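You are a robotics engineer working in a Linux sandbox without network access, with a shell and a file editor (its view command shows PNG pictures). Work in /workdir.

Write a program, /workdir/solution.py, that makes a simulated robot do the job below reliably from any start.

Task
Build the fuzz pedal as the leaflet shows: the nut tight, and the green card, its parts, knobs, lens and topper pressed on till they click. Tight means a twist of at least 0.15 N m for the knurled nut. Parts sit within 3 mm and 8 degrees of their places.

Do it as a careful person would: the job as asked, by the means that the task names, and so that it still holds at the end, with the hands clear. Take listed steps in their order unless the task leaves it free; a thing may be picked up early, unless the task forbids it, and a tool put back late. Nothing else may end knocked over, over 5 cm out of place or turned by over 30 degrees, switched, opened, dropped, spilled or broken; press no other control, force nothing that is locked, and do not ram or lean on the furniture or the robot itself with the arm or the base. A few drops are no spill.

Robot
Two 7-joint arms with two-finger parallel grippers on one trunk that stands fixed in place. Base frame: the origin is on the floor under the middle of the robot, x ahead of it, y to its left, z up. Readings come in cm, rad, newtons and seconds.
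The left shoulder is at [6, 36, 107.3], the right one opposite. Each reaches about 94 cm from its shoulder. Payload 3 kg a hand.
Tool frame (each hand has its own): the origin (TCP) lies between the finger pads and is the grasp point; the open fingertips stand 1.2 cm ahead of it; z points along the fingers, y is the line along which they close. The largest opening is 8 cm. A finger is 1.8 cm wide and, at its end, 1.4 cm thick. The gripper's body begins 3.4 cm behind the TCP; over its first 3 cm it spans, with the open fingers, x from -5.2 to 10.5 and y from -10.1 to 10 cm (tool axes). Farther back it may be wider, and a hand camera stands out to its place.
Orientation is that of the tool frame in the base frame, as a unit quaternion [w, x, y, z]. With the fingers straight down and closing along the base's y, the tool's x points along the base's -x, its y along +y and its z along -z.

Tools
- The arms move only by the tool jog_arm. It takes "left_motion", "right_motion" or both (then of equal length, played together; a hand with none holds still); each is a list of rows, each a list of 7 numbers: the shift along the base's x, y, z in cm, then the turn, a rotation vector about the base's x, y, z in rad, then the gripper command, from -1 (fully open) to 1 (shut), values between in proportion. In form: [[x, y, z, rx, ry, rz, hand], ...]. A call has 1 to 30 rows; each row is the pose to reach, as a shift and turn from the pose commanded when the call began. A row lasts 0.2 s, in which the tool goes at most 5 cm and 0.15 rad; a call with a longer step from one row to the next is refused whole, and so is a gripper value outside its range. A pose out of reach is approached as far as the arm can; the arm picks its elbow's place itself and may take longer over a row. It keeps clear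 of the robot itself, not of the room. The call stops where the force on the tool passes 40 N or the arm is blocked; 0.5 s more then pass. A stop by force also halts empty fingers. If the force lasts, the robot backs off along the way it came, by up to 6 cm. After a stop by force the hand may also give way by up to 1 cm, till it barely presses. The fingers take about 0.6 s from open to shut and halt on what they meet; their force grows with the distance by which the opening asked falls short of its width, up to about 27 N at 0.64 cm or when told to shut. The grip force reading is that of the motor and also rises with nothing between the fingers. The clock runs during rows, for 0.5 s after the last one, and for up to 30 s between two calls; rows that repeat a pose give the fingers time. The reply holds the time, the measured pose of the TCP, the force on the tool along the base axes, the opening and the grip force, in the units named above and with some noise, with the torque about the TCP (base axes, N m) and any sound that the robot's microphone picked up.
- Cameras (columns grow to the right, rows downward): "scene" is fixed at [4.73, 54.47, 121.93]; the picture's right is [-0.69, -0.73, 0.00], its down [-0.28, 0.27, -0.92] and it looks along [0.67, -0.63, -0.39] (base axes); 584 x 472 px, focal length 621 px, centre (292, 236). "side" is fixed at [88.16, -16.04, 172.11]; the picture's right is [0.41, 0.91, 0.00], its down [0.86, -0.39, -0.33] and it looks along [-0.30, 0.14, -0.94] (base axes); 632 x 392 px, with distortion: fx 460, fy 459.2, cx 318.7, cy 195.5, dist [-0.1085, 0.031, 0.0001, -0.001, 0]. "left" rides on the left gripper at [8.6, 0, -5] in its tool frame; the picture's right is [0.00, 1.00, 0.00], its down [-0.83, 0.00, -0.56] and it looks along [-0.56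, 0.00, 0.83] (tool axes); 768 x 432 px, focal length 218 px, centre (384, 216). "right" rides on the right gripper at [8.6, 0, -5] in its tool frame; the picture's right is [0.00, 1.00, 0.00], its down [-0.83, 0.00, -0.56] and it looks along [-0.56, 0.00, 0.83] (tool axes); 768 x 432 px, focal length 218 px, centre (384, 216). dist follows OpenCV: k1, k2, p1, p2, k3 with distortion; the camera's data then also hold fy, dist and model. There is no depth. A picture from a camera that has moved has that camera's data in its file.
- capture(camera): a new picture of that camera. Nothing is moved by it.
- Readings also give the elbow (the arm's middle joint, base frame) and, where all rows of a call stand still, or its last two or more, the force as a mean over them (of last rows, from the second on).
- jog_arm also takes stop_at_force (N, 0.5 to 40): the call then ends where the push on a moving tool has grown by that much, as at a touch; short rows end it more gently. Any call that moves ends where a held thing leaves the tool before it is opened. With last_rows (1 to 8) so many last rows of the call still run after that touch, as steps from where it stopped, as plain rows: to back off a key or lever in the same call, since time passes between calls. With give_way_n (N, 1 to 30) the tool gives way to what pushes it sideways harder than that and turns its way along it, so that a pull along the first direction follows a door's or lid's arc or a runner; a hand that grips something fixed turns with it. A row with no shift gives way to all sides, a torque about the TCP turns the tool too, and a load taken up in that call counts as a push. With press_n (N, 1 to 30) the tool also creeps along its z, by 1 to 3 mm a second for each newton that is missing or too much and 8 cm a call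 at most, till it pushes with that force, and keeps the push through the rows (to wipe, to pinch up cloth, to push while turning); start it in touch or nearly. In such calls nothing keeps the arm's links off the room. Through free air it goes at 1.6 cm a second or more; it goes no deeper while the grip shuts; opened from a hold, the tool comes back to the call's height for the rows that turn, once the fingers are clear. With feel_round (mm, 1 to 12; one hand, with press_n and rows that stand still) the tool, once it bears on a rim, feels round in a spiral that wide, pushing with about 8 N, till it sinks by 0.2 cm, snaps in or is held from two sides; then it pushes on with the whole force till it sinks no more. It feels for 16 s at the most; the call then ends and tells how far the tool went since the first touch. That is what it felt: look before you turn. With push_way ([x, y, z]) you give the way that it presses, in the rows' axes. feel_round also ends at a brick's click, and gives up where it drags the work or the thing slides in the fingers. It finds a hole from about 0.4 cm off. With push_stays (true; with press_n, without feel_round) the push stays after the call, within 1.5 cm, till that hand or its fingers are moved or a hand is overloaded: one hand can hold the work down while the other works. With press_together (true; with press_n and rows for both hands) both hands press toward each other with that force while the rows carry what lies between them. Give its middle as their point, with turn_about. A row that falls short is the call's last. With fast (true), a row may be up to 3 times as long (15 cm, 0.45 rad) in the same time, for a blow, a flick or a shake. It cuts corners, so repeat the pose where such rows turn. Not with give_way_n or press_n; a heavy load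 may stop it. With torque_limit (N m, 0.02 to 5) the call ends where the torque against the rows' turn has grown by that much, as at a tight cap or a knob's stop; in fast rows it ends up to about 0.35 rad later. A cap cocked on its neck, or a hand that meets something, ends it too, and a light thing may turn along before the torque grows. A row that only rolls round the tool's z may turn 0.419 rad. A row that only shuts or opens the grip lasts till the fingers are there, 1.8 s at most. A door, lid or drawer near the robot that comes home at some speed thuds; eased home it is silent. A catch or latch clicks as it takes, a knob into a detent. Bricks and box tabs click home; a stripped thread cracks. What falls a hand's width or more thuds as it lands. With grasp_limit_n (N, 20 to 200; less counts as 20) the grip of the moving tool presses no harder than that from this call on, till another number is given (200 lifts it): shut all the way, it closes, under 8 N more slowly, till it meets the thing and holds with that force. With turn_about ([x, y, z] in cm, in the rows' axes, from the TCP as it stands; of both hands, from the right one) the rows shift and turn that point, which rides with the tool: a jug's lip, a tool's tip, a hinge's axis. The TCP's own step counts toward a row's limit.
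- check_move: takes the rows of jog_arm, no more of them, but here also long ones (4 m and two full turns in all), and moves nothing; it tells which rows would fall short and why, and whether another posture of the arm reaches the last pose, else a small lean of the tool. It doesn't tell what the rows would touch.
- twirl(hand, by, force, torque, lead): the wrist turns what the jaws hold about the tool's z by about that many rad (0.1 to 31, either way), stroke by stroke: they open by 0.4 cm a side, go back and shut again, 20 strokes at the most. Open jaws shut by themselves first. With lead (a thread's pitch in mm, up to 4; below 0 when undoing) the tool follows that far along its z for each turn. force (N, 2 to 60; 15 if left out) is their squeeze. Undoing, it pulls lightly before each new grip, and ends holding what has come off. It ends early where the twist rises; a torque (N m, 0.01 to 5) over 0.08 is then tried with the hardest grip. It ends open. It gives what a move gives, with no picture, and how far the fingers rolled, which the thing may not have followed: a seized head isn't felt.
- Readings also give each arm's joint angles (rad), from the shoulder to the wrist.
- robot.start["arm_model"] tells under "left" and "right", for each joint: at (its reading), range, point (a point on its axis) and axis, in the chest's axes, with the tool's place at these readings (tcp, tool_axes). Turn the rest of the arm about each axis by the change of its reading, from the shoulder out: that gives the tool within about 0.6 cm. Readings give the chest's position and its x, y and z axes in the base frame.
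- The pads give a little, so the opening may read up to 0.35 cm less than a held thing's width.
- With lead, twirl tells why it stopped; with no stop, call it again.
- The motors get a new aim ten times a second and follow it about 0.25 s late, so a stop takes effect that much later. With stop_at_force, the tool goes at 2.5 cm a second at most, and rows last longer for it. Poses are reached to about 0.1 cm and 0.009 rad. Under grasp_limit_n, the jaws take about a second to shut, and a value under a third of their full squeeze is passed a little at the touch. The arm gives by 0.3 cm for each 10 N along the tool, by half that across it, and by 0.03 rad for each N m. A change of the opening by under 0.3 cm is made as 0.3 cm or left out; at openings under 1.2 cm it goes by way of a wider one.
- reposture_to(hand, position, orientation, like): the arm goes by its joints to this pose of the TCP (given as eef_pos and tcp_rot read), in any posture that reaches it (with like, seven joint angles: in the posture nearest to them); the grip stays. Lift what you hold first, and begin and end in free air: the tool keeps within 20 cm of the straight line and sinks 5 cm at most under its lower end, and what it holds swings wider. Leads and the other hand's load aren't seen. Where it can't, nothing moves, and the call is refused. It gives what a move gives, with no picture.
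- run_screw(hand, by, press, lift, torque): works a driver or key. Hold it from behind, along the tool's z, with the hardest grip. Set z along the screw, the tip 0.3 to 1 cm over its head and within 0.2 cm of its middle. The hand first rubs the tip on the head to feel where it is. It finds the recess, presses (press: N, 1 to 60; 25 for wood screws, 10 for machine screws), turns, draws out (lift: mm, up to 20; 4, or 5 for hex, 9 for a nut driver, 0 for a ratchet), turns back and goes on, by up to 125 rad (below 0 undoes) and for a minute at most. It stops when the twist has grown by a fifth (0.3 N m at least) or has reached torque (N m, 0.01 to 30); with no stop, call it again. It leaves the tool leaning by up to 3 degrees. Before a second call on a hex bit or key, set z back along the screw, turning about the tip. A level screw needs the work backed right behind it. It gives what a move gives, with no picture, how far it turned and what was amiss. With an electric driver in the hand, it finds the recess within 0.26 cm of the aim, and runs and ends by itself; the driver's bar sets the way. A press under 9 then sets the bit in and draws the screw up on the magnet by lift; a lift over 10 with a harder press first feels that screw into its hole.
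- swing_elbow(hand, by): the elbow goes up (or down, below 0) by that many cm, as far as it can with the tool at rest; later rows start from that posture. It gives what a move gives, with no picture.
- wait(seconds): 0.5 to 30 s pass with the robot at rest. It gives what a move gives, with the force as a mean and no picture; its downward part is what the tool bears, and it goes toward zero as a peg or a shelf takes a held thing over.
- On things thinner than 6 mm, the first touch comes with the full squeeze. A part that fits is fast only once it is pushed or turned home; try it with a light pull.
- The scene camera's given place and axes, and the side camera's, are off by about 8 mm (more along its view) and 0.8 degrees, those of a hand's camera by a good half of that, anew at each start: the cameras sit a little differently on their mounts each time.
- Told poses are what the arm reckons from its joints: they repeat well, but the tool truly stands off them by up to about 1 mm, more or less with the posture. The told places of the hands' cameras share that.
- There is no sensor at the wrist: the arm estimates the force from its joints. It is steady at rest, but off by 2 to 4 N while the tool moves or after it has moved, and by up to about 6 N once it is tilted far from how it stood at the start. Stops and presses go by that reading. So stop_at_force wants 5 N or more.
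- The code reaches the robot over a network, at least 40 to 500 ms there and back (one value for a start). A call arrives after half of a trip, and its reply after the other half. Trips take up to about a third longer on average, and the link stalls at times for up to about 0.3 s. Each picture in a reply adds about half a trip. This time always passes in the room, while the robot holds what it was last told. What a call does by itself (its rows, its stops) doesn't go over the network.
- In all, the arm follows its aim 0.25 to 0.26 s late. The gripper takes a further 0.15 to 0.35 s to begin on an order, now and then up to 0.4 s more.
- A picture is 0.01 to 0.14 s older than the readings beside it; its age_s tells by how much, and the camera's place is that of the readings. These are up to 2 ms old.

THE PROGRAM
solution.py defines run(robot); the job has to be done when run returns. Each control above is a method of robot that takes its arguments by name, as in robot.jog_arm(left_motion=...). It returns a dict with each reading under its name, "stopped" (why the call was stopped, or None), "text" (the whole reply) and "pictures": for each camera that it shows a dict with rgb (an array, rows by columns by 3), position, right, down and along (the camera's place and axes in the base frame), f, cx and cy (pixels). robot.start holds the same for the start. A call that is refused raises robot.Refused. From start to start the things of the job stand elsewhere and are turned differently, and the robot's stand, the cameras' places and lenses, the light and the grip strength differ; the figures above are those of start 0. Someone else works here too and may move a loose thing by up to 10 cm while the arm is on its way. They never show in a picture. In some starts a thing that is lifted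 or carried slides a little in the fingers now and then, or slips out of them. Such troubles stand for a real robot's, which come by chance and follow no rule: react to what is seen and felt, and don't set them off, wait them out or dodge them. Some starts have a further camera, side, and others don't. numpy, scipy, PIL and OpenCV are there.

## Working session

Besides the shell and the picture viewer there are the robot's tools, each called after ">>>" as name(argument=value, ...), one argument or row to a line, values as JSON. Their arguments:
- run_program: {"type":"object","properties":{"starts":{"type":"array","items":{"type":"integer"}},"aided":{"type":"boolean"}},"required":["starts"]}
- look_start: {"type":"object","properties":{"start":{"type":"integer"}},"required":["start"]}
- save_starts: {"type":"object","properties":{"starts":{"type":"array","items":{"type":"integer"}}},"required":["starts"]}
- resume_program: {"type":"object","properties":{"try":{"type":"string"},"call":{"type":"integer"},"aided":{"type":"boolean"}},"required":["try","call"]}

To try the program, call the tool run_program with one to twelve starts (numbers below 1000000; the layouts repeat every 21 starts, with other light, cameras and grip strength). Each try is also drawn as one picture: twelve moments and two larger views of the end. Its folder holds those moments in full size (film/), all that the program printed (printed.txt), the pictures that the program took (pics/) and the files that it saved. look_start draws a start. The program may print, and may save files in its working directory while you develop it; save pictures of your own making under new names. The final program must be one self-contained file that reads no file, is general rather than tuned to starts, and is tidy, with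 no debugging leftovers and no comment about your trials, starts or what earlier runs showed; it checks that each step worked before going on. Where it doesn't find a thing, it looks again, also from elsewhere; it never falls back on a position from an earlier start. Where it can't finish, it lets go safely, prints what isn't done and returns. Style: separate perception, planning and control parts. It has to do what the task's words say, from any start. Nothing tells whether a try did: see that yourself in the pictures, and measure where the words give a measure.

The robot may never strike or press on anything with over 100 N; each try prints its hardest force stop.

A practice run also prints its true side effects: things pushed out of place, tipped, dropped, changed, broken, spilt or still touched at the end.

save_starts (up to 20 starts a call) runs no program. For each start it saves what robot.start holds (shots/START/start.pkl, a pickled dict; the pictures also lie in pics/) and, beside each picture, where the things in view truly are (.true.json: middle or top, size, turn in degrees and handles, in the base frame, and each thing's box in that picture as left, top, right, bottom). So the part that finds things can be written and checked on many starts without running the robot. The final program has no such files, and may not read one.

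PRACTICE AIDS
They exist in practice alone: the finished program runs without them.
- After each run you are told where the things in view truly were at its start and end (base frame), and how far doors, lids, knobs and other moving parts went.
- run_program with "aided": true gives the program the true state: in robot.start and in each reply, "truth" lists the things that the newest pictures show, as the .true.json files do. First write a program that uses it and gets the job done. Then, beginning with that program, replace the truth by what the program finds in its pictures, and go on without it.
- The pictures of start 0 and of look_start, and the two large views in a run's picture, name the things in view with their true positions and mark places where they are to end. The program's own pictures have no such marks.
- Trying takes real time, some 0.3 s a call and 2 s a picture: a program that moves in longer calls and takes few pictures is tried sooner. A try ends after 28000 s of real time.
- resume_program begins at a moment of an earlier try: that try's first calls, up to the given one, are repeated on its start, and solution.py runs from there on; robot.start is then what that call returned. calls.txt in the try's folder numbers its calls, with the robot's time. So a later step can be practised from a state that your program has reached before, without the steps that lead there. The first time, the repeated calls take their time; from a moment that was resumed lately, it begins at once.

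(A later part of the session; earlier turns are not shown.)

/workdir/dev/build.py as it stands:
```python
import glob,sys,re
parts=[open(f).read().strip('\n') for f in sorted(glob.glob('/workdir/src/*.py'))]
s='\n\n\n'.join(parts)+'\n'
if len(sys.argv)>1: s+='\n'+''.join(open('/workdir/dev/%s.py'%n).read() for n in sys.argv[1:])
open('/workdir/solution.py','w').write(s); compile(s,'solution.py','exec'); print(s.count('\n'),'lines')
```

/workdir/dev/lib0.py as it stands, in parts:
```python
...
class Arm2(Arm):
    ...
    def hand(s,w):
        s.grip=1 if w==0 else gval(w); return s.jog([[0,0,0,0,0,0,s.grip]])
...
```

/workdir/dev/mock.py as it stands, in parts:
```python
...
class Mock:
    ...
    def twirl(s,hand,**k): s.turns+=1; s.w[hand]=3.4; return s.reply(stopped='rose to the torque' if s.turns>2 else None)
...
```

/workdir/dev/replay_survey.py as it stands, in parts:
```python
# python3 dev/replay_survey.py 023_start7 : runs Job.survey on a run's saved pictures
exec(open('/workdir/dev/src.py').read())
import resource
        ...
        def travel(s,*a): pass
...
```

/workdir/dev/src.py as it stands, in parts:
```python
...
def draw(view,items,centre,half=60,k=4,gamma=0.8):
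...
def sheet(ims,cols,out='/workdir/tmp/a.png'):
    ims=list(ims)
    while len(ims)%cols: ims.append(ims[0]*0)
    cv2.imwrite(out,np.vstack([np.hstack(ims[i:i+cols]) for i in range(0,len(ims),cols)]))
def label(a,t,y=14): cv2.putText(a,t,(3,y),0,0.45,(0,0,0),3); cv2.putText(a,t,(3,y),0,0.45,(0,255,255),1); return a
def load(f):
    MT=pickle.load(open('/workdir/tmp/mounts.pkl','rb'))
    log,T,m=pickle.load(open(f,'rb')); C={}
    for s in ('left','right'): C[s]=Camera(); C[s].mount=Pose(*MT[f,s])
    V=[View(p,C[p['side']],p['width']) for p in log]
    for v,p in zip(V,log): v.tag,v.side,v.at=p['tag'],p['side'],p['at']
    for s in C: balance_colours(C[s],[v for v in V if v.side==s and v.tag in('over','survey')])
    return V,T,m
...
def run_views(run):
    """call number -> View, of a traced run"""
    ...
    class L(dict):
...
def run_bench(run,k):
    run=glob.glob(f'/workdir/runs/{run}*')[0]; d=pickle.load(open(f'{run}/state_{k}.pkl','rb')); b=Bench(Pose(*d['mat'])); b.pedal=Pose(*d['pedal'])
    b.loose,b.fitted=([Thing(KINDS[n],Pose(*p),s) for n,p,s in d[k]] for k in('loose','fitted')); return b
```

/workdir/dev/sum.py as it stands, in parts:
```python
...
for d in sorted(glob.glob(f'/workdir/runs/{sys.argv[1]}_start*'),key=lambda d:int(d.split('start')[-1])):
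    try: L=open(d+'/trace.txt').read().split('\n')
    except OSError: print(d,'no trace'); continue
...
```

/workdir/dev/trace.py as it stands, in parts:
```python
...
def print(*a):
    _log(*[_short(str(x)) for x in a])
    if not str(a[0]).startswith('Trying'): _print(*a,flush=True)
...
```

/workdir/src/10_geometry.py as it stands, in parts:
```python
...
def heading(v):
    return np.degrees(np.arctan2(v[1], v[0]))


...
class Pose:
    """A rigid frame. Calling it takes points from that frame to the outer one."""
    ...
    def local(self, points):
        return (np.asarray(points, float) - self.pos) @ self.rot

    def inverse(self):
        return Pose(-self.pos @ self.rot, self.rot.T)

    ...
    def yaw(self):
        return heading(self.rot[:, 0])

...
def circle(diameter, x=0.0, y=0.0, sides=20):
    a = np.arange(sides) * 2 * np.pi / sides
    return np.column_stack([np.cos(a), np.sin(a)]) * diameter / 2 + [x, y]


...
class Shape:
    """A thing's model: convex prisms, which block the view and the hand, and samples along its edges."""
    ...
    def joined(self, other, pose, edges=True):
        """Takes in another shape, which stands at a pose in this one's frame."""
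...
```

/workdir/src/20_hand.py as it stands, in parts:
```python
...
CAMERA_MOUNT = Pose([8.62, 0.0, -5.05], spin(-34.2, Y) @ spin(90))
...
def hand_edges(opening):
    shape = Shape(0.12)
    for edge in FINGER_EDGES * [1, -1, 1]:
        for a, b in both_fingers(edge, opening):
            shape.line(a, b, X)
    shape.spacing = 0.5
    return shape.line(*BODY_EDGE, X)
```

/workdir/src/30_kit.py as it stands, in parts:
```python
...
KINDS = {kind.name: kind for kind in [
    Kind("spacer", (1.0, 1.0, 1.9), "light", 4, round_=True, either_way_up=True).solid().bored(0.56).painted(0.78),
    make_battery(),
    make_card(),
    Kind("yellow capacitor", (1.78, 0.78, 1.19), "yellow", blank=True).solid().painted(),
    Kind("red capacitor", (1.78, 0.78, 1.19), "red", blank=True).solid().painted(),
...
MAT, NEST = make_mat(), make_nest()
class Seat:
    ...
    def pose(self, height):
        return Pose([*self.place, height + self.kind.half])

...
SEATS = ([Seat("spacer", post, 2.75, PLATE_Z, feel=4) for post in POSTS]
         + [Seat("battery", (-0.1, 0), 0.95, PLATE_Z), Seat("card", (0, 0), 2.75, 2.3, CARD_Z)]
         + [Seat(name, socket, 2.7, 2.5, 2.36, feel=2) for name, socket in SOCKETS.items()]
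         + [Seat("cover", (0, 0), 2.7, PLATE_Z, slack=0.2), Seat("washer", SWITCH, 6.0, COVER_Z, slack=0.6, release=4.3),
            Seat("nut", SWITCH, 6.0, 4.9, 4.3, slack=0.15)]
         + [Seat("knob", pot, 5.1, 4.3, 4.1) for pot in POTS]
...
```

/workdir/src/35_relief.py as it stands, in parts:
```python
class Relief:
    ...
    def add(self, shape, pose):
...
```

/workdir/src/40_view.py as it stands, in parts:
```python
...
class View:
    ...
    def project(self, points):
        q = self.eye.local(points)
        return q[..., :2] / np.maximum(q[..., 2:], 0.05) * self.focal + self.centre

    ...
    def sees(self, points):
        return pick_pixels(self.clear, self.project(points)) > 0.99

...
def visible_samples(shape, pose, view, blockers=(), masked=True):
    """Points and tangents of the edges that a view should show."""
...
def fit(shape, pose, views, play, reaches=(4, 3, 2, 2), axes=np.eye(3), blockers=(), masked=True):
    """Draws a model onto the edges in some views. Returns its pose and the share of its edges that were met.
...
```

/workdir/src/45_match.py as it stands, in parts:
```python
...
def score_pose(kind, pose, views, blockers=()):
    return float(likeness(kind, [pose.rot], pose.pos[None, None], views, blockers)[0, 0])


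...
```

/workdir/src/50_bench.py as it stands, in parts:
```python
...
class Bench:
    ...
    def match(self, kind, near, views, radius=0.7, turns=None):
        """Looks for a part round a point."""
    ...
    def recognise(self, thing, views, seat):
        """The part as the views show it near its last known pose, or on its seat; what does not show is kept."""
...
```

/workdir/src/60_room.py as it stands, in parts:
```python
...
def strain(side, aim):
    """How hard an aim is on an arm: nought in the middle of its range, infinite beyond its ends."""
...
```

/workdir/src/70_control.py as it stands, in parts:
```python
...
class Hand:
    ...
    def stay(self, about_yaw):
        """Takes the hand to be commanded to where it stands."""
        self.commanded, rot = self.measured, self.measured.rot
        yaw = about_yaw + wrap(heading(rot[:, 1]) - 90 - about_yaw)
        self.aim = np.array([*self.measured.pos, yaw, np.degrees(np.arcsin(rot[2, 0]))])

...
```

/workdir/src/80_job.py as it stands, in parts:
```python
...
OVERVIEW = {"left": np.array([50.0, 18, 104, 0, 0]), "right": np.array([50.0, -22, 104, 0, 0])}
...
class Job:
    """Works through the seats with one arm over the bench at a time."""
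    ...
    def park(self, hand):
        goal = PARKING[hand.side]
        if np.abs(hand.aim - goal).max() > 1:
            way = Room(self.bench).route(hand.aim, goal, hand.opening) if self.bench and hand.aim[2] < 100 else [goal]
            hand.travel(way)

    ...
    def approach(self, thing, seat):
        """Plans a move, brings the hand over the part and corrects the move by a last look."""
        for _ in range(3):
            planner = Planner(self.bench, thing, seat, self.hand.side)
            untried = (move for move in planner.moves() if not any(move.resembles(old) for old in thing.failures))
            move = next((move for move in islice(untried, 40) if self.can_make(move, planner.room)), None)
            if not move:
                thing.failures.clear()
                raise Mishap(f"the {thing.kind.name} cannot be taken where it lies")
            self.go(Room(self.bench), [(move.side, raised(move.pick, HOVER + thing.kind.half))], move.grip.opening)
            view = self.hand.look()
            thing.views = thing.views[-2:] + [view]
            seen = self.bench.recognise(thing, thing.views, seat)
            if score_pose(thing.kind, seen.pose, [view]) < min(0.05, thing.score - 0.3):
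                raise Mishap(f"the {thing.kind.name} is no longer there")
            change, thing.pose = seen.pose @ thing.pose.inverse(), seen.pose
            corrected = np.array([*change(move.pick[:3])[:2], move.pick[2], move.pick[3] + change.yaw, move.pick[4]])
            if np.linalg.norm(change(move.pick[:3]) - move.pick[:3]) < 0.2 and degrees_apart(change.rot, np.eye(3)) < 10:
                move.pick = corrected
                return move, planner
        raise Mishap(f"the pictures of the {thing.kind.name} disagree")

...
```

View /workdir/tmp/a.png

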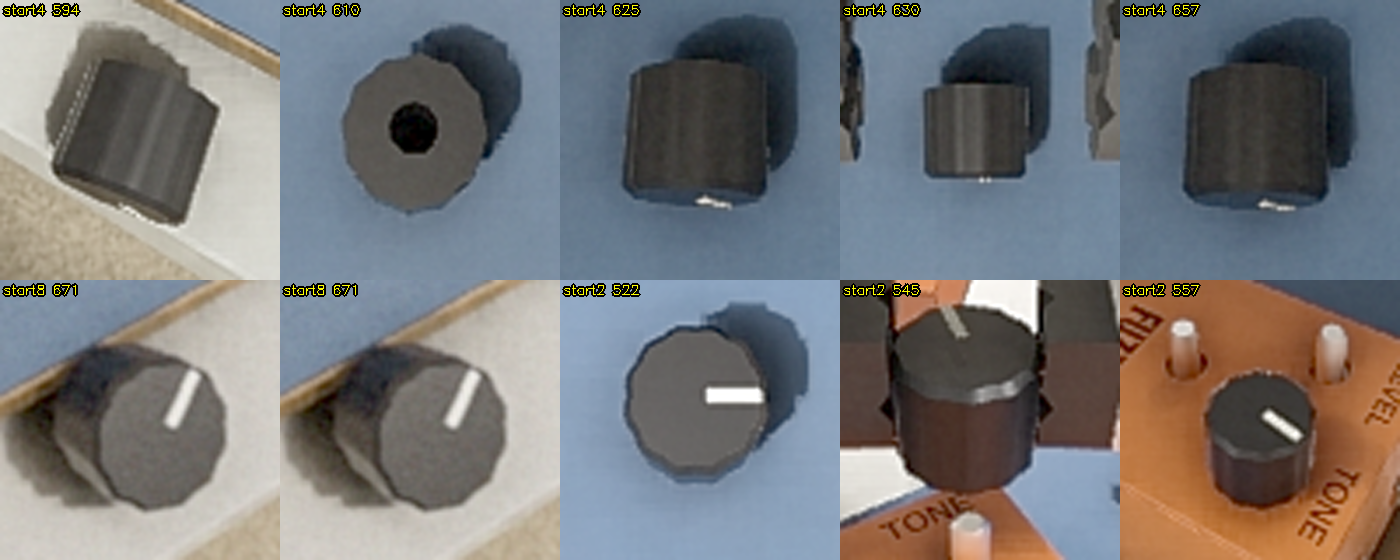

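```bash
cd /workdir
cat > tmp/x.py <<'EOF'
exec(open('/workdir/dev/src.py').read())
import re
ims=[]
for run in ('023_start2','023_start8','023_start12','023_start13','023_start6'):
    V=run_views(run); b=run_bench(run,11); L=open(V.run+'/trace.txt').read().split('\n'); seen=set()
    for i,l in enumerate(L):
        if 'no longer' in l:
            s=next(x for x in L[i::-1] if ' see ' in x); m=re.search(r'see (.*) \((.*)\) yaw(\S+) t(\d+)',s); p=eval(m[2])
            if (m[1],round(p[0])) in seen: continue
            seen.add((m[1],round(p[0]))); n=int(l[1:l.index(']')]); ims.append(label(draw(V[n],[],b.pedal(p),half=40,k=2.6,gamma=.6),f'{run[9:]} {n} {m[1]}'))
sheet(ims[:14],7)
EOF
python3 tmp/x.py
cat > dev/probe_posture.py <<'EOF'
def run(robot):
    job=Job(robot); job.park(job.hands['left']); h=job.hands['right']; h.travel([OVERVIEW['right']]); rng=np.random.default_rng(1); out=open('probe.txt','w')
    last={}
    rd=h.read
    def read(r): last.update(r); return rd(r)
    h.read=read
    def show(tag): print(tag,h.aim.round().astype(int).tolist(),np.round(last['right_joint angles'],1).tolist(),np.round(last['right_elbow']).astype(int).tolist(),file=out,flush=True)
    for by in (0.5,2.0,6.28):
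        try:
            r=h.read(robot.twirl(hand='right',by=by,lead=1.0,torque=.25)); h.stay(0); show(f'twirl {by} {r["stopped"]} {[l for l in r["text"].splitlines() if "roll" in l]}')
        except robot.Refused as e: print('refused',e,file=out)
    h.opening=8; aims=[]
    while len(aims)<22:
        a=np.array([rng.uniform(44,66),rng.uniform(-42,15),rng.uniform(86,89),rng.uniform(-130,200),rng.choice([0,0,25,-15,-32,51])])
        if strain('right',a)<.9: aims.append(a)
    for fix in (0,1):
        for a in aims:
            try: h.travel([a])
            except Mishap as m: print('mishap',str(m)[:60],file=out)
            show('go')
            if fix and abs(last['right_joint angles'][2])>.5:
                r=h.read(robot.swing_elbow(hand='right',by=30)); show('   up'+str(r['stopped'] or ''))
        h.travel([OVERVIEW['right']]); show('over'); h.read(robot.swing_elbow(hand='right',by=30)); show('   up')
        try:
            r=h.read(robot.reposture_to(hand='right',position=OVERVIEW['right'][:3].tolist(),orientation=[0,0,1,0],like=[0.3,-0.2,0,2.2,0,1.1,0.3])); h.stay(0); show('repost')
        except robot.Refused as e: print('refused',e,file=out)
EOF
python3 dev/build.py probe_posture
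```

```text
1870 lines
```

View /workdir/tmp/a.png

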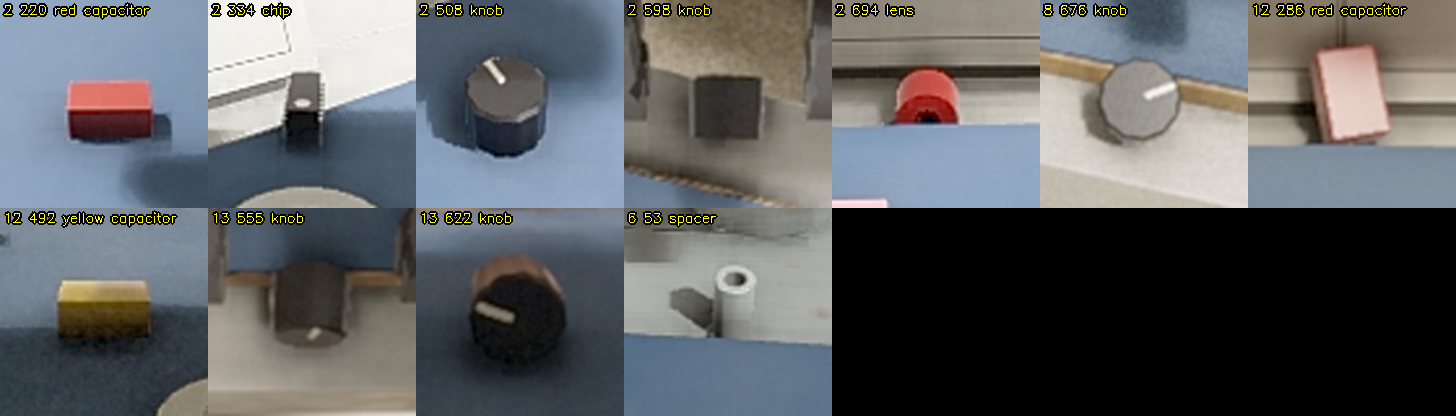

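>>> run_program(
  starts=[0],
  aided=true,
)

```text
start 0: the program ran to its end; ended at 244 s after 77 calls; force stops 0; side effects: none; picture: runs/024_start0/film.png
truly, at the start (base frame, cm): pedal battery middle [72.4, 21.3, 76.9], turned 8.0 degrees; board spacer middle [75.3, 13.0, 75.9], turned -28.0 degrees; board spacer middle [58.9, 27.6, 75.9], turned 53.0 degrees; board spacer middle [75.7, 26.8, 75.5], turned -73.0 degrees; board spacer middle [62.7, 29.9, 75.9], turned -2.0 degrees; pedal cover middle [63.2, 3.1, 77.8], turned 87.0 degrees; switch washer middle [70.0, -28.5, 77.0], turned -90.0 degrees; pedal circuit card middle [64.2, 12.2, 78.8], turned -90.0 degrees; chip middle [72.0, -31.8, 76.4], turned 117.0 degrees; film capacitor middle [67.8, -34.7, 76.4], turned 66.0 degrees; film capacitor middle [53.9, -24.8, 76.4], turned -163.0 degrees; knurled nut middle [56.3, -38.2, 76.4], turned 90.0 degrees; pedal knob middle [73.8, -36.5, 76.7], turned 92.0 degrees; pedal knob middle [64.2, -22.0, 76.7], turned -90.0 degrees; pedal knob middle [52.4, -31.8, 75.9], turned -92.0 degrees; lamp lens middle [61.4, -37.0, 76.5], turned -15.0 degrees
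truly, at the end (base frame, cm): pedal battery middle [72.4, 21.3, 76.9], turned 8.0 degrees; board spacer middle [75.3, 13.0, 75.9], turned -28.0 degrees; board spacer middle [58.9, 27.6, 75.9], turned 53.0 degrees; board spacer middle [75.7, 26.8, 75.5], turned -73.0 degrees; board spacer middle [62.7, 29.9, 75.9], turned -2.0 degrees; pedal cover middle [63.2, 3.1, 77.8], turned 87.0 degrees; switch washer middle [70.0, -28.5, 77.0], turned -90.0 degrees; pedal circuit card middle [64.2, 12.2, 78.8], turned -90.0 degrees; chip middle [72.0, -31.8, 76.4], turned 117.0 degrees; film capacitor middle [67.8, -34.7, 76.4], turned 66.0 degrees; film capacitor middle [53.9, -24.8, 76.4], turned -163.0 degrees; knurled nut middle [56.3, -38.2, 76.4], turned 90.0 degrees; pedal knob middle [73.8, -36.5, 76.7], turned 92.0 degrees; pedal knob middle [64.2, -22.0, 76.7], turned -90.0 degrees; pedal knob middle [52.4, -31.8, 75.9], turned -92.0 degrees; lamp lens middle [61.4, -37.0, 76.5], turned -15.0 degrees
```

```bash
cd /workdir && cut -c1-150 runs/024_start0/probe.txt | sed 's/, /,/g' | awk 'NR<=3 || NR>=4' | head -70
cat > tmp/x.py <<'EOF'
exec(open('/workdir/dev/src.py').read())
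import re
for run in ('023_start2','023_start8','023_start12','023_start13','023_start6'):
    V=run_views(run); b=run_bench(run,11); b.loose=[]; L=open(V.run+'/trace.txt').read().split('\n'); seen=set()
    for i,l in enumerate(L):
        if 'no longer' in l:
            s=next(x for x in L[i::-1] if ' see ' in x); m=re.search(r'see (.*) \((.*)\) yaw(\S+) t(\d+)',s); p=eval(m[2])
            if (m[1],round(p[0])) in seen: continue
            seen.add((m[1],round(p[0]))); n=int(l[1:l.index(']')]); n0=int(s[1:s.index(']')]); k=KINDS[m[1]]
            t=b.match(k,b.pedal(p),[V[n0]]); t1=b.match(k,b.pedal(p),[V[n]]); t2=b.recognise(t,[V[n0],V[n]],SEATS[0])
            print(run[9:],n,m[1],V[n].opening,'alone',round(t1.score,2),(t1.pose.pos-t.pose.pos).round(2),'joint',round(t2.score,2),round(score_pose(k,t2.pose,[V[n]]),2),round(score_pose(k,t2.pose,[V[n0]]),2))
EOF
python3 tmp/x.py
```

```text
twirl 0.5 the jaws are shut,and hold nothing ['fingers rolled: 0.0'] [50,-22,104,0,0] [0.1,-0.2,0.2,2.4,0.0,1.0,0.3] [7,-34,140]
twirl 2.0 the jaws are shut,and hold nothing ['fingers rolled: 0.0'] [50,-22,104,0,0] [0.1,-0.2,0.2,2.4,0.0,1.0,0.3] [7,-34,140]
twirl 6.28 the jaws are shut,and hold nothing ['fingers rolled: 0.0'] [50,-22,104,0,0] [0.1,-0.2,0.2,2.4,0.0,1.0,0.3] [7,-34,140]
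go [55,12,86,183,0] [0.4,0.7,0.5,1.6,-0.4,0.9,-2.2] [30,-23,126]
go [53,5,87,51,0] [0.6,0.5,0.1,1.9,-0.1,0.7,-0.1] [24,-23,131]
go [45,1,88,-21,25] [0.6,0.4,0.0,2.1,0.4,1.0,0.7] [21,-25,134]
go [51,-16,86,3,-32] [1.6,0.7,-1.3,2.5,-1.2,-0.5,1.8] [13,-13,130]
go [48,-27,88,-37,25] [0.4,0.2,-0.3,2.4,0.4,1.0,0.5] [19,-33,137]
go [50,-33,89,40,0] [0.3,0.0,-0.3,2.6,0.0,0.5,-0.6] [15,-35,139]
go [58,2,88,173,0] [0.5,0.5,0.2,1.9,-0.1,0.8,-2.3] [26,-24,130]
go [63,-8,87,147,-15] [0.2,0.6,0.2,1.8,0.1,0.9,-2.3] [29,-29,129]
go [55,-13,88,-81,-15] [1.5,0.6,-1.0,2.2,0.4,0.8,1.7] [14,-15,131]
go [59,3,87,135,-32] [-0.2,0.9,0.9,1.7,-0.2,1.0,-1.8] [35,-35,122]
go [54,-26,86,83,51] [0.2,0.5,0.2,2.1,-0.8,1.4,-0.5] [27,-29,132]
go [60,6,87,-59,-32] [0.9,0.7,-0.2,1.5,-0.5,1.1,2.1] [23,-15,125]
go [62,13,86,29,-15] [0.5,0.8,0.3,1.6,-0.5,0.6,0.5] [30,-22,125]
go [64,5,89,88,-32] [-0.3,0.9,0.9,1.8,-0.4,0.5,-0.8] [35,-37,122]
go [49,2,87,144,0] [-0.2,0.7,1.0,2.1,-0.8,0.8,-1.3] [30,-35,129]
go [62,-33,87,-25,0] [-0.4,0.4,0.5,2.2,-0.3,0.6,0.7] [25,-40,134]
go [53,-36,88,-4,0] [-0.6,0.1,0.6,2.5,-0.1,0.5,0.2] [18,-39,138]
go [60,-5,87,156,0] [-0.3,0.7,0.9,1.9,-0.8,0.9,-1.7] [32,-37,127]
go [62,-23,88,-65,-15] [0.2,0.4,0.1,2.1,-0.5,0.6,1.8] [24,-31,134]
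go [66,-28,87,-106,51] [-0.6,0.6,0.6,2.1,1.0,0.7,0.9] [27,-45,130]
go [61,-2,86,-6,0] [0.2,0.6,0.4,1.8,-0.3,0.8,0.9] [29,-29,129]
go [53,-4,87,64,25] [0.1,0.6,0.6,1.8,-0.5,1.3,-0.1] [29,-28,129]
over [50,-22,104,0,0] [-0.3,-0.3,0.6,2.4,0.2,1.0,0.2] [6,-31,140]
   up [50,-22,104,0,0] [-0.3,-0.3,0.6,2.4,0.2,1.0,0.2] [6,-31,140]
repost [50,-22,104,0,0] [0.2,-0.2,0.1,2.4,0.0,1.0,0.3] [7,-35,140]
go [55,12,86,183,0] [0.4,0.7,0.4,1.6,-0.4,0.9,-2.2] [29,-22,126]
go [53,5,87,51,0] [0.7,0.5,0.0,1.9,-0.0,0.7,-0.2] [23,-22,131]
go [45,1,88,-21,25] [0.7,0.4,-0.0,2.1,0.5,1.0,0.7] [21,-24,134]
go [51,-16,86,3,-32] [1.6,0.6,-1.3,2.6,-1.1,-0.4,1.6] [14,-16,132]
   up [51,-16,86,3,-32] [1.5,0.5,-1.1,2.7,-0.5,-0.3,1.0] [15,-19,134]
go [48,-27,88,-37,25] [0.6,0.2,-0.5,2.4,0.5,1.0,0.4] [19,-32,137]
   up [48,-27,88,-37,25] [0.6,0.2,-0.5,2.4,0.5,1.0,0.4] [19,-32,137]
go [50,-33,89,40,0] [0.6,0.0,-0.5,2.6,0.0,0.5,-0.6] [15,-35,139]
   up [50,-33,89,40,0] [0.6,0.0,-0.5,2.6,0.0,0.5,-0.6] [15,-35,139]
go [58,2,88,173,0] [0.7,0.5,-0.0,1.8,0.0,0.8,-2.4] [24,-22,131]
go [63,-8,87,147,-15] [0.5,0.6,-0.1,1.8,0.3,1.0,-2.4] [28,-26,129]
go [55,-13,88,-81,-15] [1.6,0.7,-1.2,2.1,0.6,0.9,1.5] [12,-12,128]
   up [55,-13,88,-81,-15] [0.9,0.3,-0.4,2.2,-0.2,0.8,2.1] [20,-25,135]
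go [59,3,87,135,-32] [-0.4,1.2,1.1,1.6,-0.5,1.1,-1.6] [37,-40,117]
   up [59,3,87,135,-32] [0.2,0.7,0.4,1.7,0.4,1.0,-2.1] [31,-28,126]
go [54,-26,86,83,51] [0.8,0.5,-0.4,2.1,-0.6,1.2,-0.6] [23,-23,132]
go [60,6,87,-59,-32] [1.4,0.9,-0.7,1.6,0.0,1.0,1.8] [17,-9,122]
   up [60,6,87,-59,-32] [1.1,0.8,-0.4,1.5,-0.3,1.0,2.0] [21,-13,124]
go [62,13,86,29,-15] [0.6,0.7,0.2,1.6,-0.3,0.6,0.4] [28,-20,125]
go [64,5,89,88,-32] [-0.2,0.9,0.9,1.8,-0.3,0.5,-0.9] [34,-36,123]
   up [64,5,89,88,-32] [0.2,0.7,0.4,1.8,0.5,0.5,-1.5] [30,-27,128]
go [49,2,87,144,0] [0.5,0.4,0.2,2.1,-0.2,0.6,-1.7] [23,-25,133]
go [62,-33,87,-25,0] [0.4,0.4,-0.4,2.2,0.2,0.6,0.4] [24,-31,134]
go [53,-36,88,-4,0] [0.4,0.1,-0.4,2.5,0.1,0.5,0.0] [18,-34,138]
go [60,-5,87,156,0] [0.4,0.5,0.1,1.9,-0.1,0.7,-2.1] [26,-27,131]
go [62,-23,88,-65,-15] [1.1,0.5,-0.8,2.2,0.2,0.6,1.3] [21,-20,132]
   up [62,-23,88,-65,-15] [0.9,0.4,-0.6,2.2,-0.0,0.6,1.5] [22,-24,133]
go [66,-28,87,-106,51] [0.1,0.5,-0.2,2.0,1.3,1.0,0.8] [28,-35,131]
go [61,-2,86,-6,0] [0.7,0.6,-0.1,1.8,0.1,0.8,0.6] [25,-22,130]
go [53,-4,87,64,25] [0.6,0.5,0.0,1.8,-0.2,1.2,-0.3] [25,-22,130]
over [50,-22,104,0,0] [0.4,-0.2,-0.1,2.4,-0.0,1.0,0.3] [7,-36,140]
   up [50,-22,104,0,0] [0.4,-0.2,-0.1,2.4,-0.0,1.0,0.3] [7,-36,140]
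repost [50,-22,104,0,0] [0.2,-0.2,0.1,2.4,0.0,1.0,0.3] [7,-35,140]
2 220 red capacitor 2.83 alone 0.5 [ 0.28 -0.1   0.  ] joint 0.46 0.06 0.68
2 334 chip 1.87 alone 0.49 [-0.23  0.18  0.01] joint 0.3 0.27 0.18
2 508 knob 2.91 alone 0.49 [-0.1   0.18 -0.01] joint 0.45 0.24 0.6
2 598 knob 2.94 alone 0.28 [ 0.12  0.06 -0.  ] joint 0.25 -0.27 0.5
2 694 lens 2.42 alone 0.22 [-0.03  0.06 -0.14] joint 0.41 0.04 0.47
8 676 knob 2.92 alone 0.03 [-0.03  0.26 -0.18] joint 0.24 -0.24 0.51
12 286 red capacitor 2.23 alone -0.14 [ 0.53 -0.13  0.5 ] joint -0.04 -0.4 0.45
12 492 yellow capacitor 2.9 alone 0.07 [ 0.03 -0.03 -0.01] joint 0.31 0.09 0.52
13 555 knob 2.96 alone 0.02 [ 0.02 -0.02  0.43] joint 0.23 -0.07 0.36
13 622 knob 2.96 alone 0.21 [-0.02 -0.49 -0.18] joint 0.27 0.17 0.27
6 53 spacer 2.09 alone 0.19 [ 0.33 -0.35 -0.13] joint 0.42 -0.09 0.82
```

```bash
cd /workdir && cat > tmp/x.py <<'EOF'
exec(open('/workdir/dev/src.py').read())
import re,json
for run,k,p,lo,hi in (('023_start2','knob',(5.87,-15.05,.73),499,541),('023_start8','knob',(-11.69,-14.11,.07),668,705)):
    V=run_views(run); b=run_bench(run,11); b.loose=[]; k=KINDS[k]
    calls={int(l.split()[0]):float(l.split()[1]) for l in open(V.run+'/calls.txt') if l[0].isdigit()}
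    for n,f in zip(V.list,V.files):
        if lo<n<hi:
            t=b.match(k,b.pedal(p),[V[n]]); j=json.load(open(f[:-3]+'json')); r=V[n].hand.rot
            print(run[9:],n,f[-9:-4],'age',j.get('age_s'),'dt',round(calls[n]-calls[n-1],2),round(calls[n-1]-calls[n-2],2),'hand',b.pedal.local(V[n].hand.pos).round(2),round(heading(r[:,1])-90,1),round(np.degrees(np.arcsin(r[2,0])),1),'err',(b.pedal.local(t.pose.pos)-p).round(2),round(t.score,2))
EOF
python3 tmp/x.py
```

```text
2 502 right age 0.046 dt 0.5 4.5 hand [ 5.75 -8.8   5.35] -269.9 5.1 err [0.   0.03 0.01] 0.86
2 508 right age 0.047 dt 0.5 1.1 hand [  6.05 -15.08   5.51] -31.4 0.0 err [-0.09  0.21 -0.  ] 0.48
2 512 right age 0.028 dt 0.5 5.1 hand [ 5.92 -8.96  5.42] 89.9 5.0 err [0.02 0.04 0.  ] 0.89
2 518 right age 0.028 dt 0.4 1.2 hand [  6.06 -15.05   5.56] -30.2 0.1 err [-0.12  0.2   0.  ] 0.54
2 522 right age 0.047 dt 0.5 5.5 hand [ 5.95 -8.92  5.39] 89.9 5.0 err [0.01 0.04 0.  ] 0.91
2 527 right age 0.023 dt 0.4 6.2 hand [  6.07 -15.06   5.54] -29.6 0.1 err [-0.11  0.22  0.  ] 0.52
2 531 right age 0.043 dt 0.5 5.0 hand [ 5.98 -8.95  5.52] 90.0 5.0 err [0.   0.04 0.  ] 0.83
2 536 right age 0.031 dt 0.5 5.9 hand [  6.01 -15.04   5.47] -29.8 0.0 err [-0.13  0.23  0.  ] 0.48
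2 540 right age 0.026 dt 0.5 2.5 hand [  6.08 -15.01   5.5 ] -16.4 0.0 err [-0.17  0.24  0.  ] 0.55
8 671 right age 0.046 dt 0.3 2.7 hand [ -6.35 -17.27   4.71] -29.7 4.9 err [ 0.05 -0.14  0.03] 0.55
8 676 right age 0.038 dt 0.4 4.1 hand [-11.63 -14.19   5.51] 15.3 -0.1 err [-0.1   0.09 -0.14] 0.05
8 680 right age 0.017 dt 0.4 2.3 hand [ -6.3  -11.12   4.77] 30.3 5.0 err [ 0.04 -0.08 -0.02] 0.68
8 685 right age 0.048 dt 0.4 3.5 hand [-11.72 -14.2    5.4 ] 2.7 10.0 err [ 0.17  0.47 -0.14] 0.01
8 689 right age 0.045 dt 0.4 2.0 hand [ -5.5  -14.28   4.73] 0.1 4.8 err [ 0.06 -0.12  0.03] 0.52
8 694 right age 0.025 dt 0.5 3.1 hand [-11.74 -14.22   5.53] 11.3 -0.1 err [ 0.13  0.34 -0.14] 0.05
8 698 right age 0.048 dt 0.4 2.0 hand [ -5.43 -14.24   4.86] 0.4 5.0 err [ 0.05 -0.11  0.05] 0.57
8 703 right age 0.035 dt 0.4 3.2 hand [-11.78 -14.26   5.53] 12.9 0.1 err [ 0.12  0.29 -0.14] 0.03
```

```bash
cd /workdir && cat > tmp/x.py <<'EOF'
exec(open('/workdir/dev/src.py').read())
import json
for s in (0,2,4,5,6,8,9,10,11,12,13):
    V=run_views(f'023_start{s}/'[:-1]+'' ) if s not in(1,) else None
    d=pickle.load(open(f'runs/023_start{s}/state_0.pkl','rb')); o=f'{s}'
    for side in('left','right'):
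        j=json.load(open(f'runs/023_start{s}/pics/000_{side}.json')); m=Pose(*d['hands'][side][0])
        o+=f" | f{j['f']:.0f} {j.get('dist','')} d{(m.pos-CAMERA_MOUNT.pos).round(2)} r{Rotation.from_matrix(m.rot@CAMERA_MOUNT.rot.T).as_rotvec(degrees=True).round(1)}"
    print(o)
print(j.keys())
V=run_views('023_start2'); b=run_bench('023_start2',11); k=KINDS['knob']; P=Pose(b.pedal([5.87,-15.07,.735]))
ims=[]
for n in(508,502):
    v=V[n]; ims.append(draw(v,[(k.shape,P),(MAT,b.mat,(0,255,0))],P.pos,half=110,k=3))
    a=ims[-1][::-1,::-1].copy(); u0=(v.project(P.pos)).astype(int)-110
    pts,_=visible_samples(hand_edges(round(v.opening,2)),v.hand,v,masked=False)
    for q in (v.project(pts)-u0+.5)*3-.5: cv2.circle(a,tuple(q.astype(int).tolist()),1,(0,255,255),-1)
    ims[-1]=a[::-1,::-1].copy()
sheet(ims,2)
EOF
python3 tmp/x.py
```

```text
0 | f218  d[0.13 0.23 0.3 ] r[ 0.4  0.3 -0.3] | f218  d[ 0.25  0.08 -0.09] r[-0.2 -0.1 -0.5]
2 | f218  d[ 0.4  -0.25 -0.63] r[-0.5 -0.1 -0.1] | f218  d[-0.28 -0.03 -0.54] r[-0.2 -0.3 -0.1]
4 | f218  d[-0.49  0.43 -0.11] r[-0.2 -0.2 -0. ] | f218  d[-0.08 -0.04  0.07] r[-0.  -0.4  0.5]
5 | f218  d[-0.31 -0.15 -0.19] r[-0.2  0.5 -0.3] | f218  d[ 0.2  -0.23 -0.29] r[-0.5  0.2 -0.3]
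6 | f218  d[ 0.45  0.67 -0.59] r[ 0.4 -0.3 -0.2] | f218  d[ 0.33  0.09 -0.06] r[-0.1  0.6 -0.3]
8 | f218  d[ 0.2  -0.46 -0.05] r[-0.3  0.1 -0.7] | f218  d[0.26 0.2  0.27] r[-0.4 -0.3 -0.2]
9 | f218  d[ 0.18 -0.21 -0.49] r[ 0.  -0.   0.1] | f218  d[-0.18 -0.13  0.75] r[ 0.3 -0.2 -0.2]
10 | f218  d[ 0.24  0.16 -0.59] r[ 0.2 -0.1  0.1] | f218  d[-0.04  0.37  0.07] r[ 0.1 -0.4 -0.2]
11 | f218  d[ 0.39 -0.25 -0.2 ] r[ 0.2 -0.   0.2] | f218  d[ 0.92 -0.24 -0.79] r[-0.5  0.  -0.1]
12 | f218  d[-0.4  -0.16  0.03] r[ 0.1 -0.4  0.2] | f218  d[ 0.32 -0.15  0.61] r[ 0.1  0.2 -0.4]
13 | f218  d[-0.4   0.05  0.68] r[-0.4 -0.   0. ] | f218  d[0.09 0.24 0.14] r[0.3 0.2 0.2]
dict_keys(['position', 'right', 'down', 'along', 'f', 'cx', 'cy', 'age_s'])
```

View /workdir/tmp/a.png

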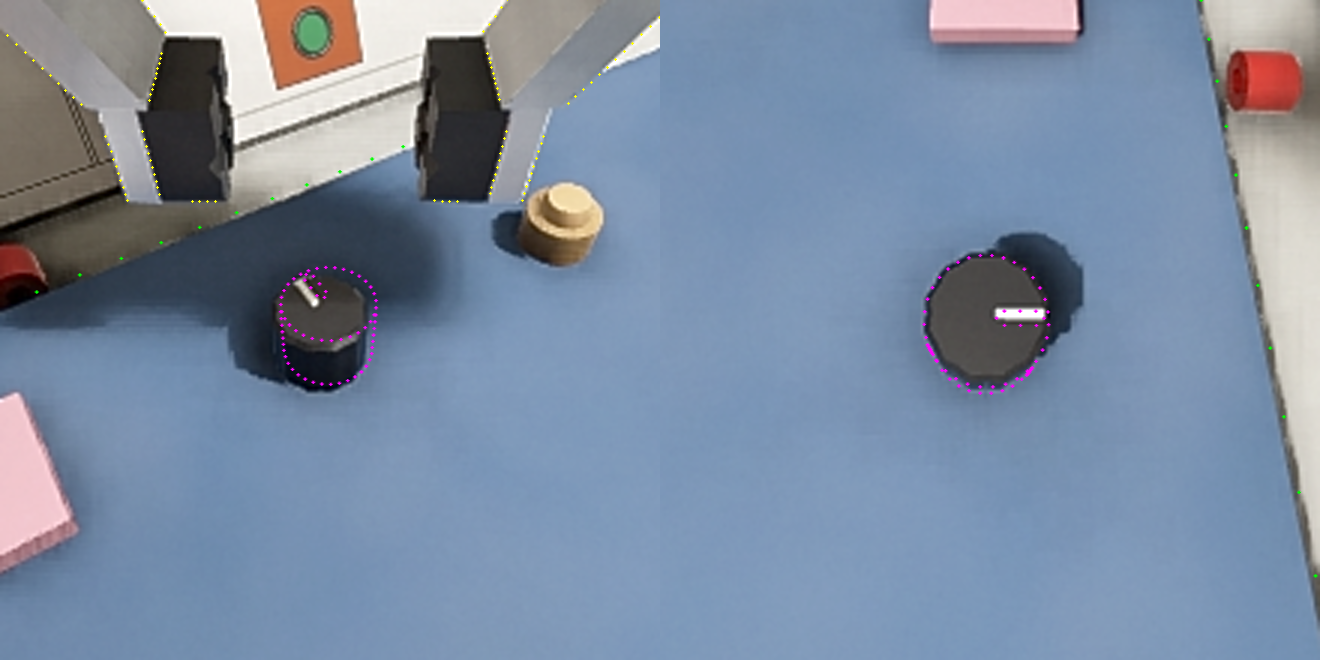

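```bash
cd /workdir && cat > tmp/x.py <<'EOF'
exec(open('/workdir/dev/src.py').read())
import json
for run in('023_start2','023_start11'):
    V=run_views(run); b=run_bench(run,9); n6,n9=[pickle.load(open(f'{V.run}/state_{k}.pkl','rb'))['n'] for k in(6,9)]
    sh=Shape().joined(NEST,Pose()).joined(KINDS['card'].shape,SEATS[5].pose(2.2)); print(run,json.load(open(V.files[30][:-3]+'json'))['down'])
    for n,f in zip(V.list,V.files):
        v=V[n] if n6<n<n9 else None
        if v and np.linalg.norm(v.eye.pos-b.pedal.pos)<17 and v.sees(b.pedal([[-5,0,2],[5,0,2]])).sum()>=1:
            p,met=fit(sh,b.pedal,[v],(.4,.4,.4,1.5,1.5,1.5),(6,5,4,3,2,2)); r=v.hand.rot
            d=b.pedal@p.inverse(); h=d@v.hand  # where the hand truly is
            print(n,f[-9:-4],f'y{heading(r[:,1])-90:5.0f} p{np.degrees(np.arcsin(r[2,0])):3.0f} w{v.opening:.1f} met{met:.2f} world',(h.pos-v.hand.pos).round(2),'rot(tool)',Rotation.from_matrix(v.hand.rot.T@h.rot).as_rotvec(degrees=True).round(1))
EOF
python3 tmp/x.py
```

```text
023_start2 [0.0017, -0.8263, 0.5632]
214 right y   -0 p  5 w8.0 met0.74 world [0.1  0.02 0.15] rot(tool) [0.4 0.  0.1]
250 right y -270 p  0 w1.7 met0.64 world [-0.08  0.06  0.08] rot(tool) [ 0.9 -0.5  0.4]
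258 right y   90 p  5 w8.0 met0.74 world [-0.03  0.16  0.07] rot(tool) [ 0.4  0.3 -0. ]
261 right y  -30 p-15 w8.0 met0.70 world [0.07 0.03 0.09] rot(tool) [ 0.3 -0.4 -0.2]
311 right y    0 p  0 w0.7 met0.74 world [0.12 0.04 0.11] rot(tool) [ 0.3 -0.1 -0. ]
319 right y    0 p  5 w8.0 met0.69 world [0.08 0.04 0.1 ] rot(tool) [ 0.2 -0.3  0.1]
322 right y -240 p-15 w8.0 met0.68 world [-0.1   0.16  0.09] rot(tool) [0.4 0.6 0.1]
367 _left y  -90 p  0 w1.9 met0.69 world [-0.05 -0.03 -0.05] rot(tool) [-0.3 -0.2 -0.3]
375 _left y  -90 p  5 w8.0 met0.64 world [-0.06  0.09  0.03] rot(tool) [-0.4 -0.8 -0.1]
378 _left y   30 p-15 w8.0 met0.72 world [ 0.01  0.09 -0.04] rot(tool) [ 0.6  0.1 -0. ]
023_start11 [0.7987, 0.2156, 0.5618]
235 _left y -133 p  0 w2.8 met0.62 world [0.05 0.09 0.01] rot(tool) [ 0.2 -0.4 -0.2]
240 _left y  -90 p  0 w1.7 met0.63 world [ 0.05  0.09 -0.04] rot(tool) [ 0.3 -0.4 -0.1]
248 _left y  -90 p  5 w8.0 met0.68 world [ 0.06  0.08 -0.01] rot(tool) [ 0.2 -0.4 -0.2]
251 _left y   30 p-15 w8.0 met0.76 world [ 0.11  0.16 -0.06] rot(tool) [ 0.2  0.5 -0.3]
285 right y   -0 p -0 w0.7 met0.75 world [-0.06  0.12  0.23] rot(tool) [ 0.6  0.3 -0.1]
294 right y    0 p  5 w8.0 met0.75 world [-0.    0.06  0.17] rot(tool) [ 0.1  0.4 -0.1]
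316 right y -270 p -0 w1.9 met0.70 world [ 0.03 -0.05  0.22] rot(tool) [ 0.2 -0.5 -0. ]
324 right y   90 p  5 w8.0 met0.71 world [ 0.02 -0.07  0.27] rot(tool) [ 0.1 -0.4 -0.1]
```

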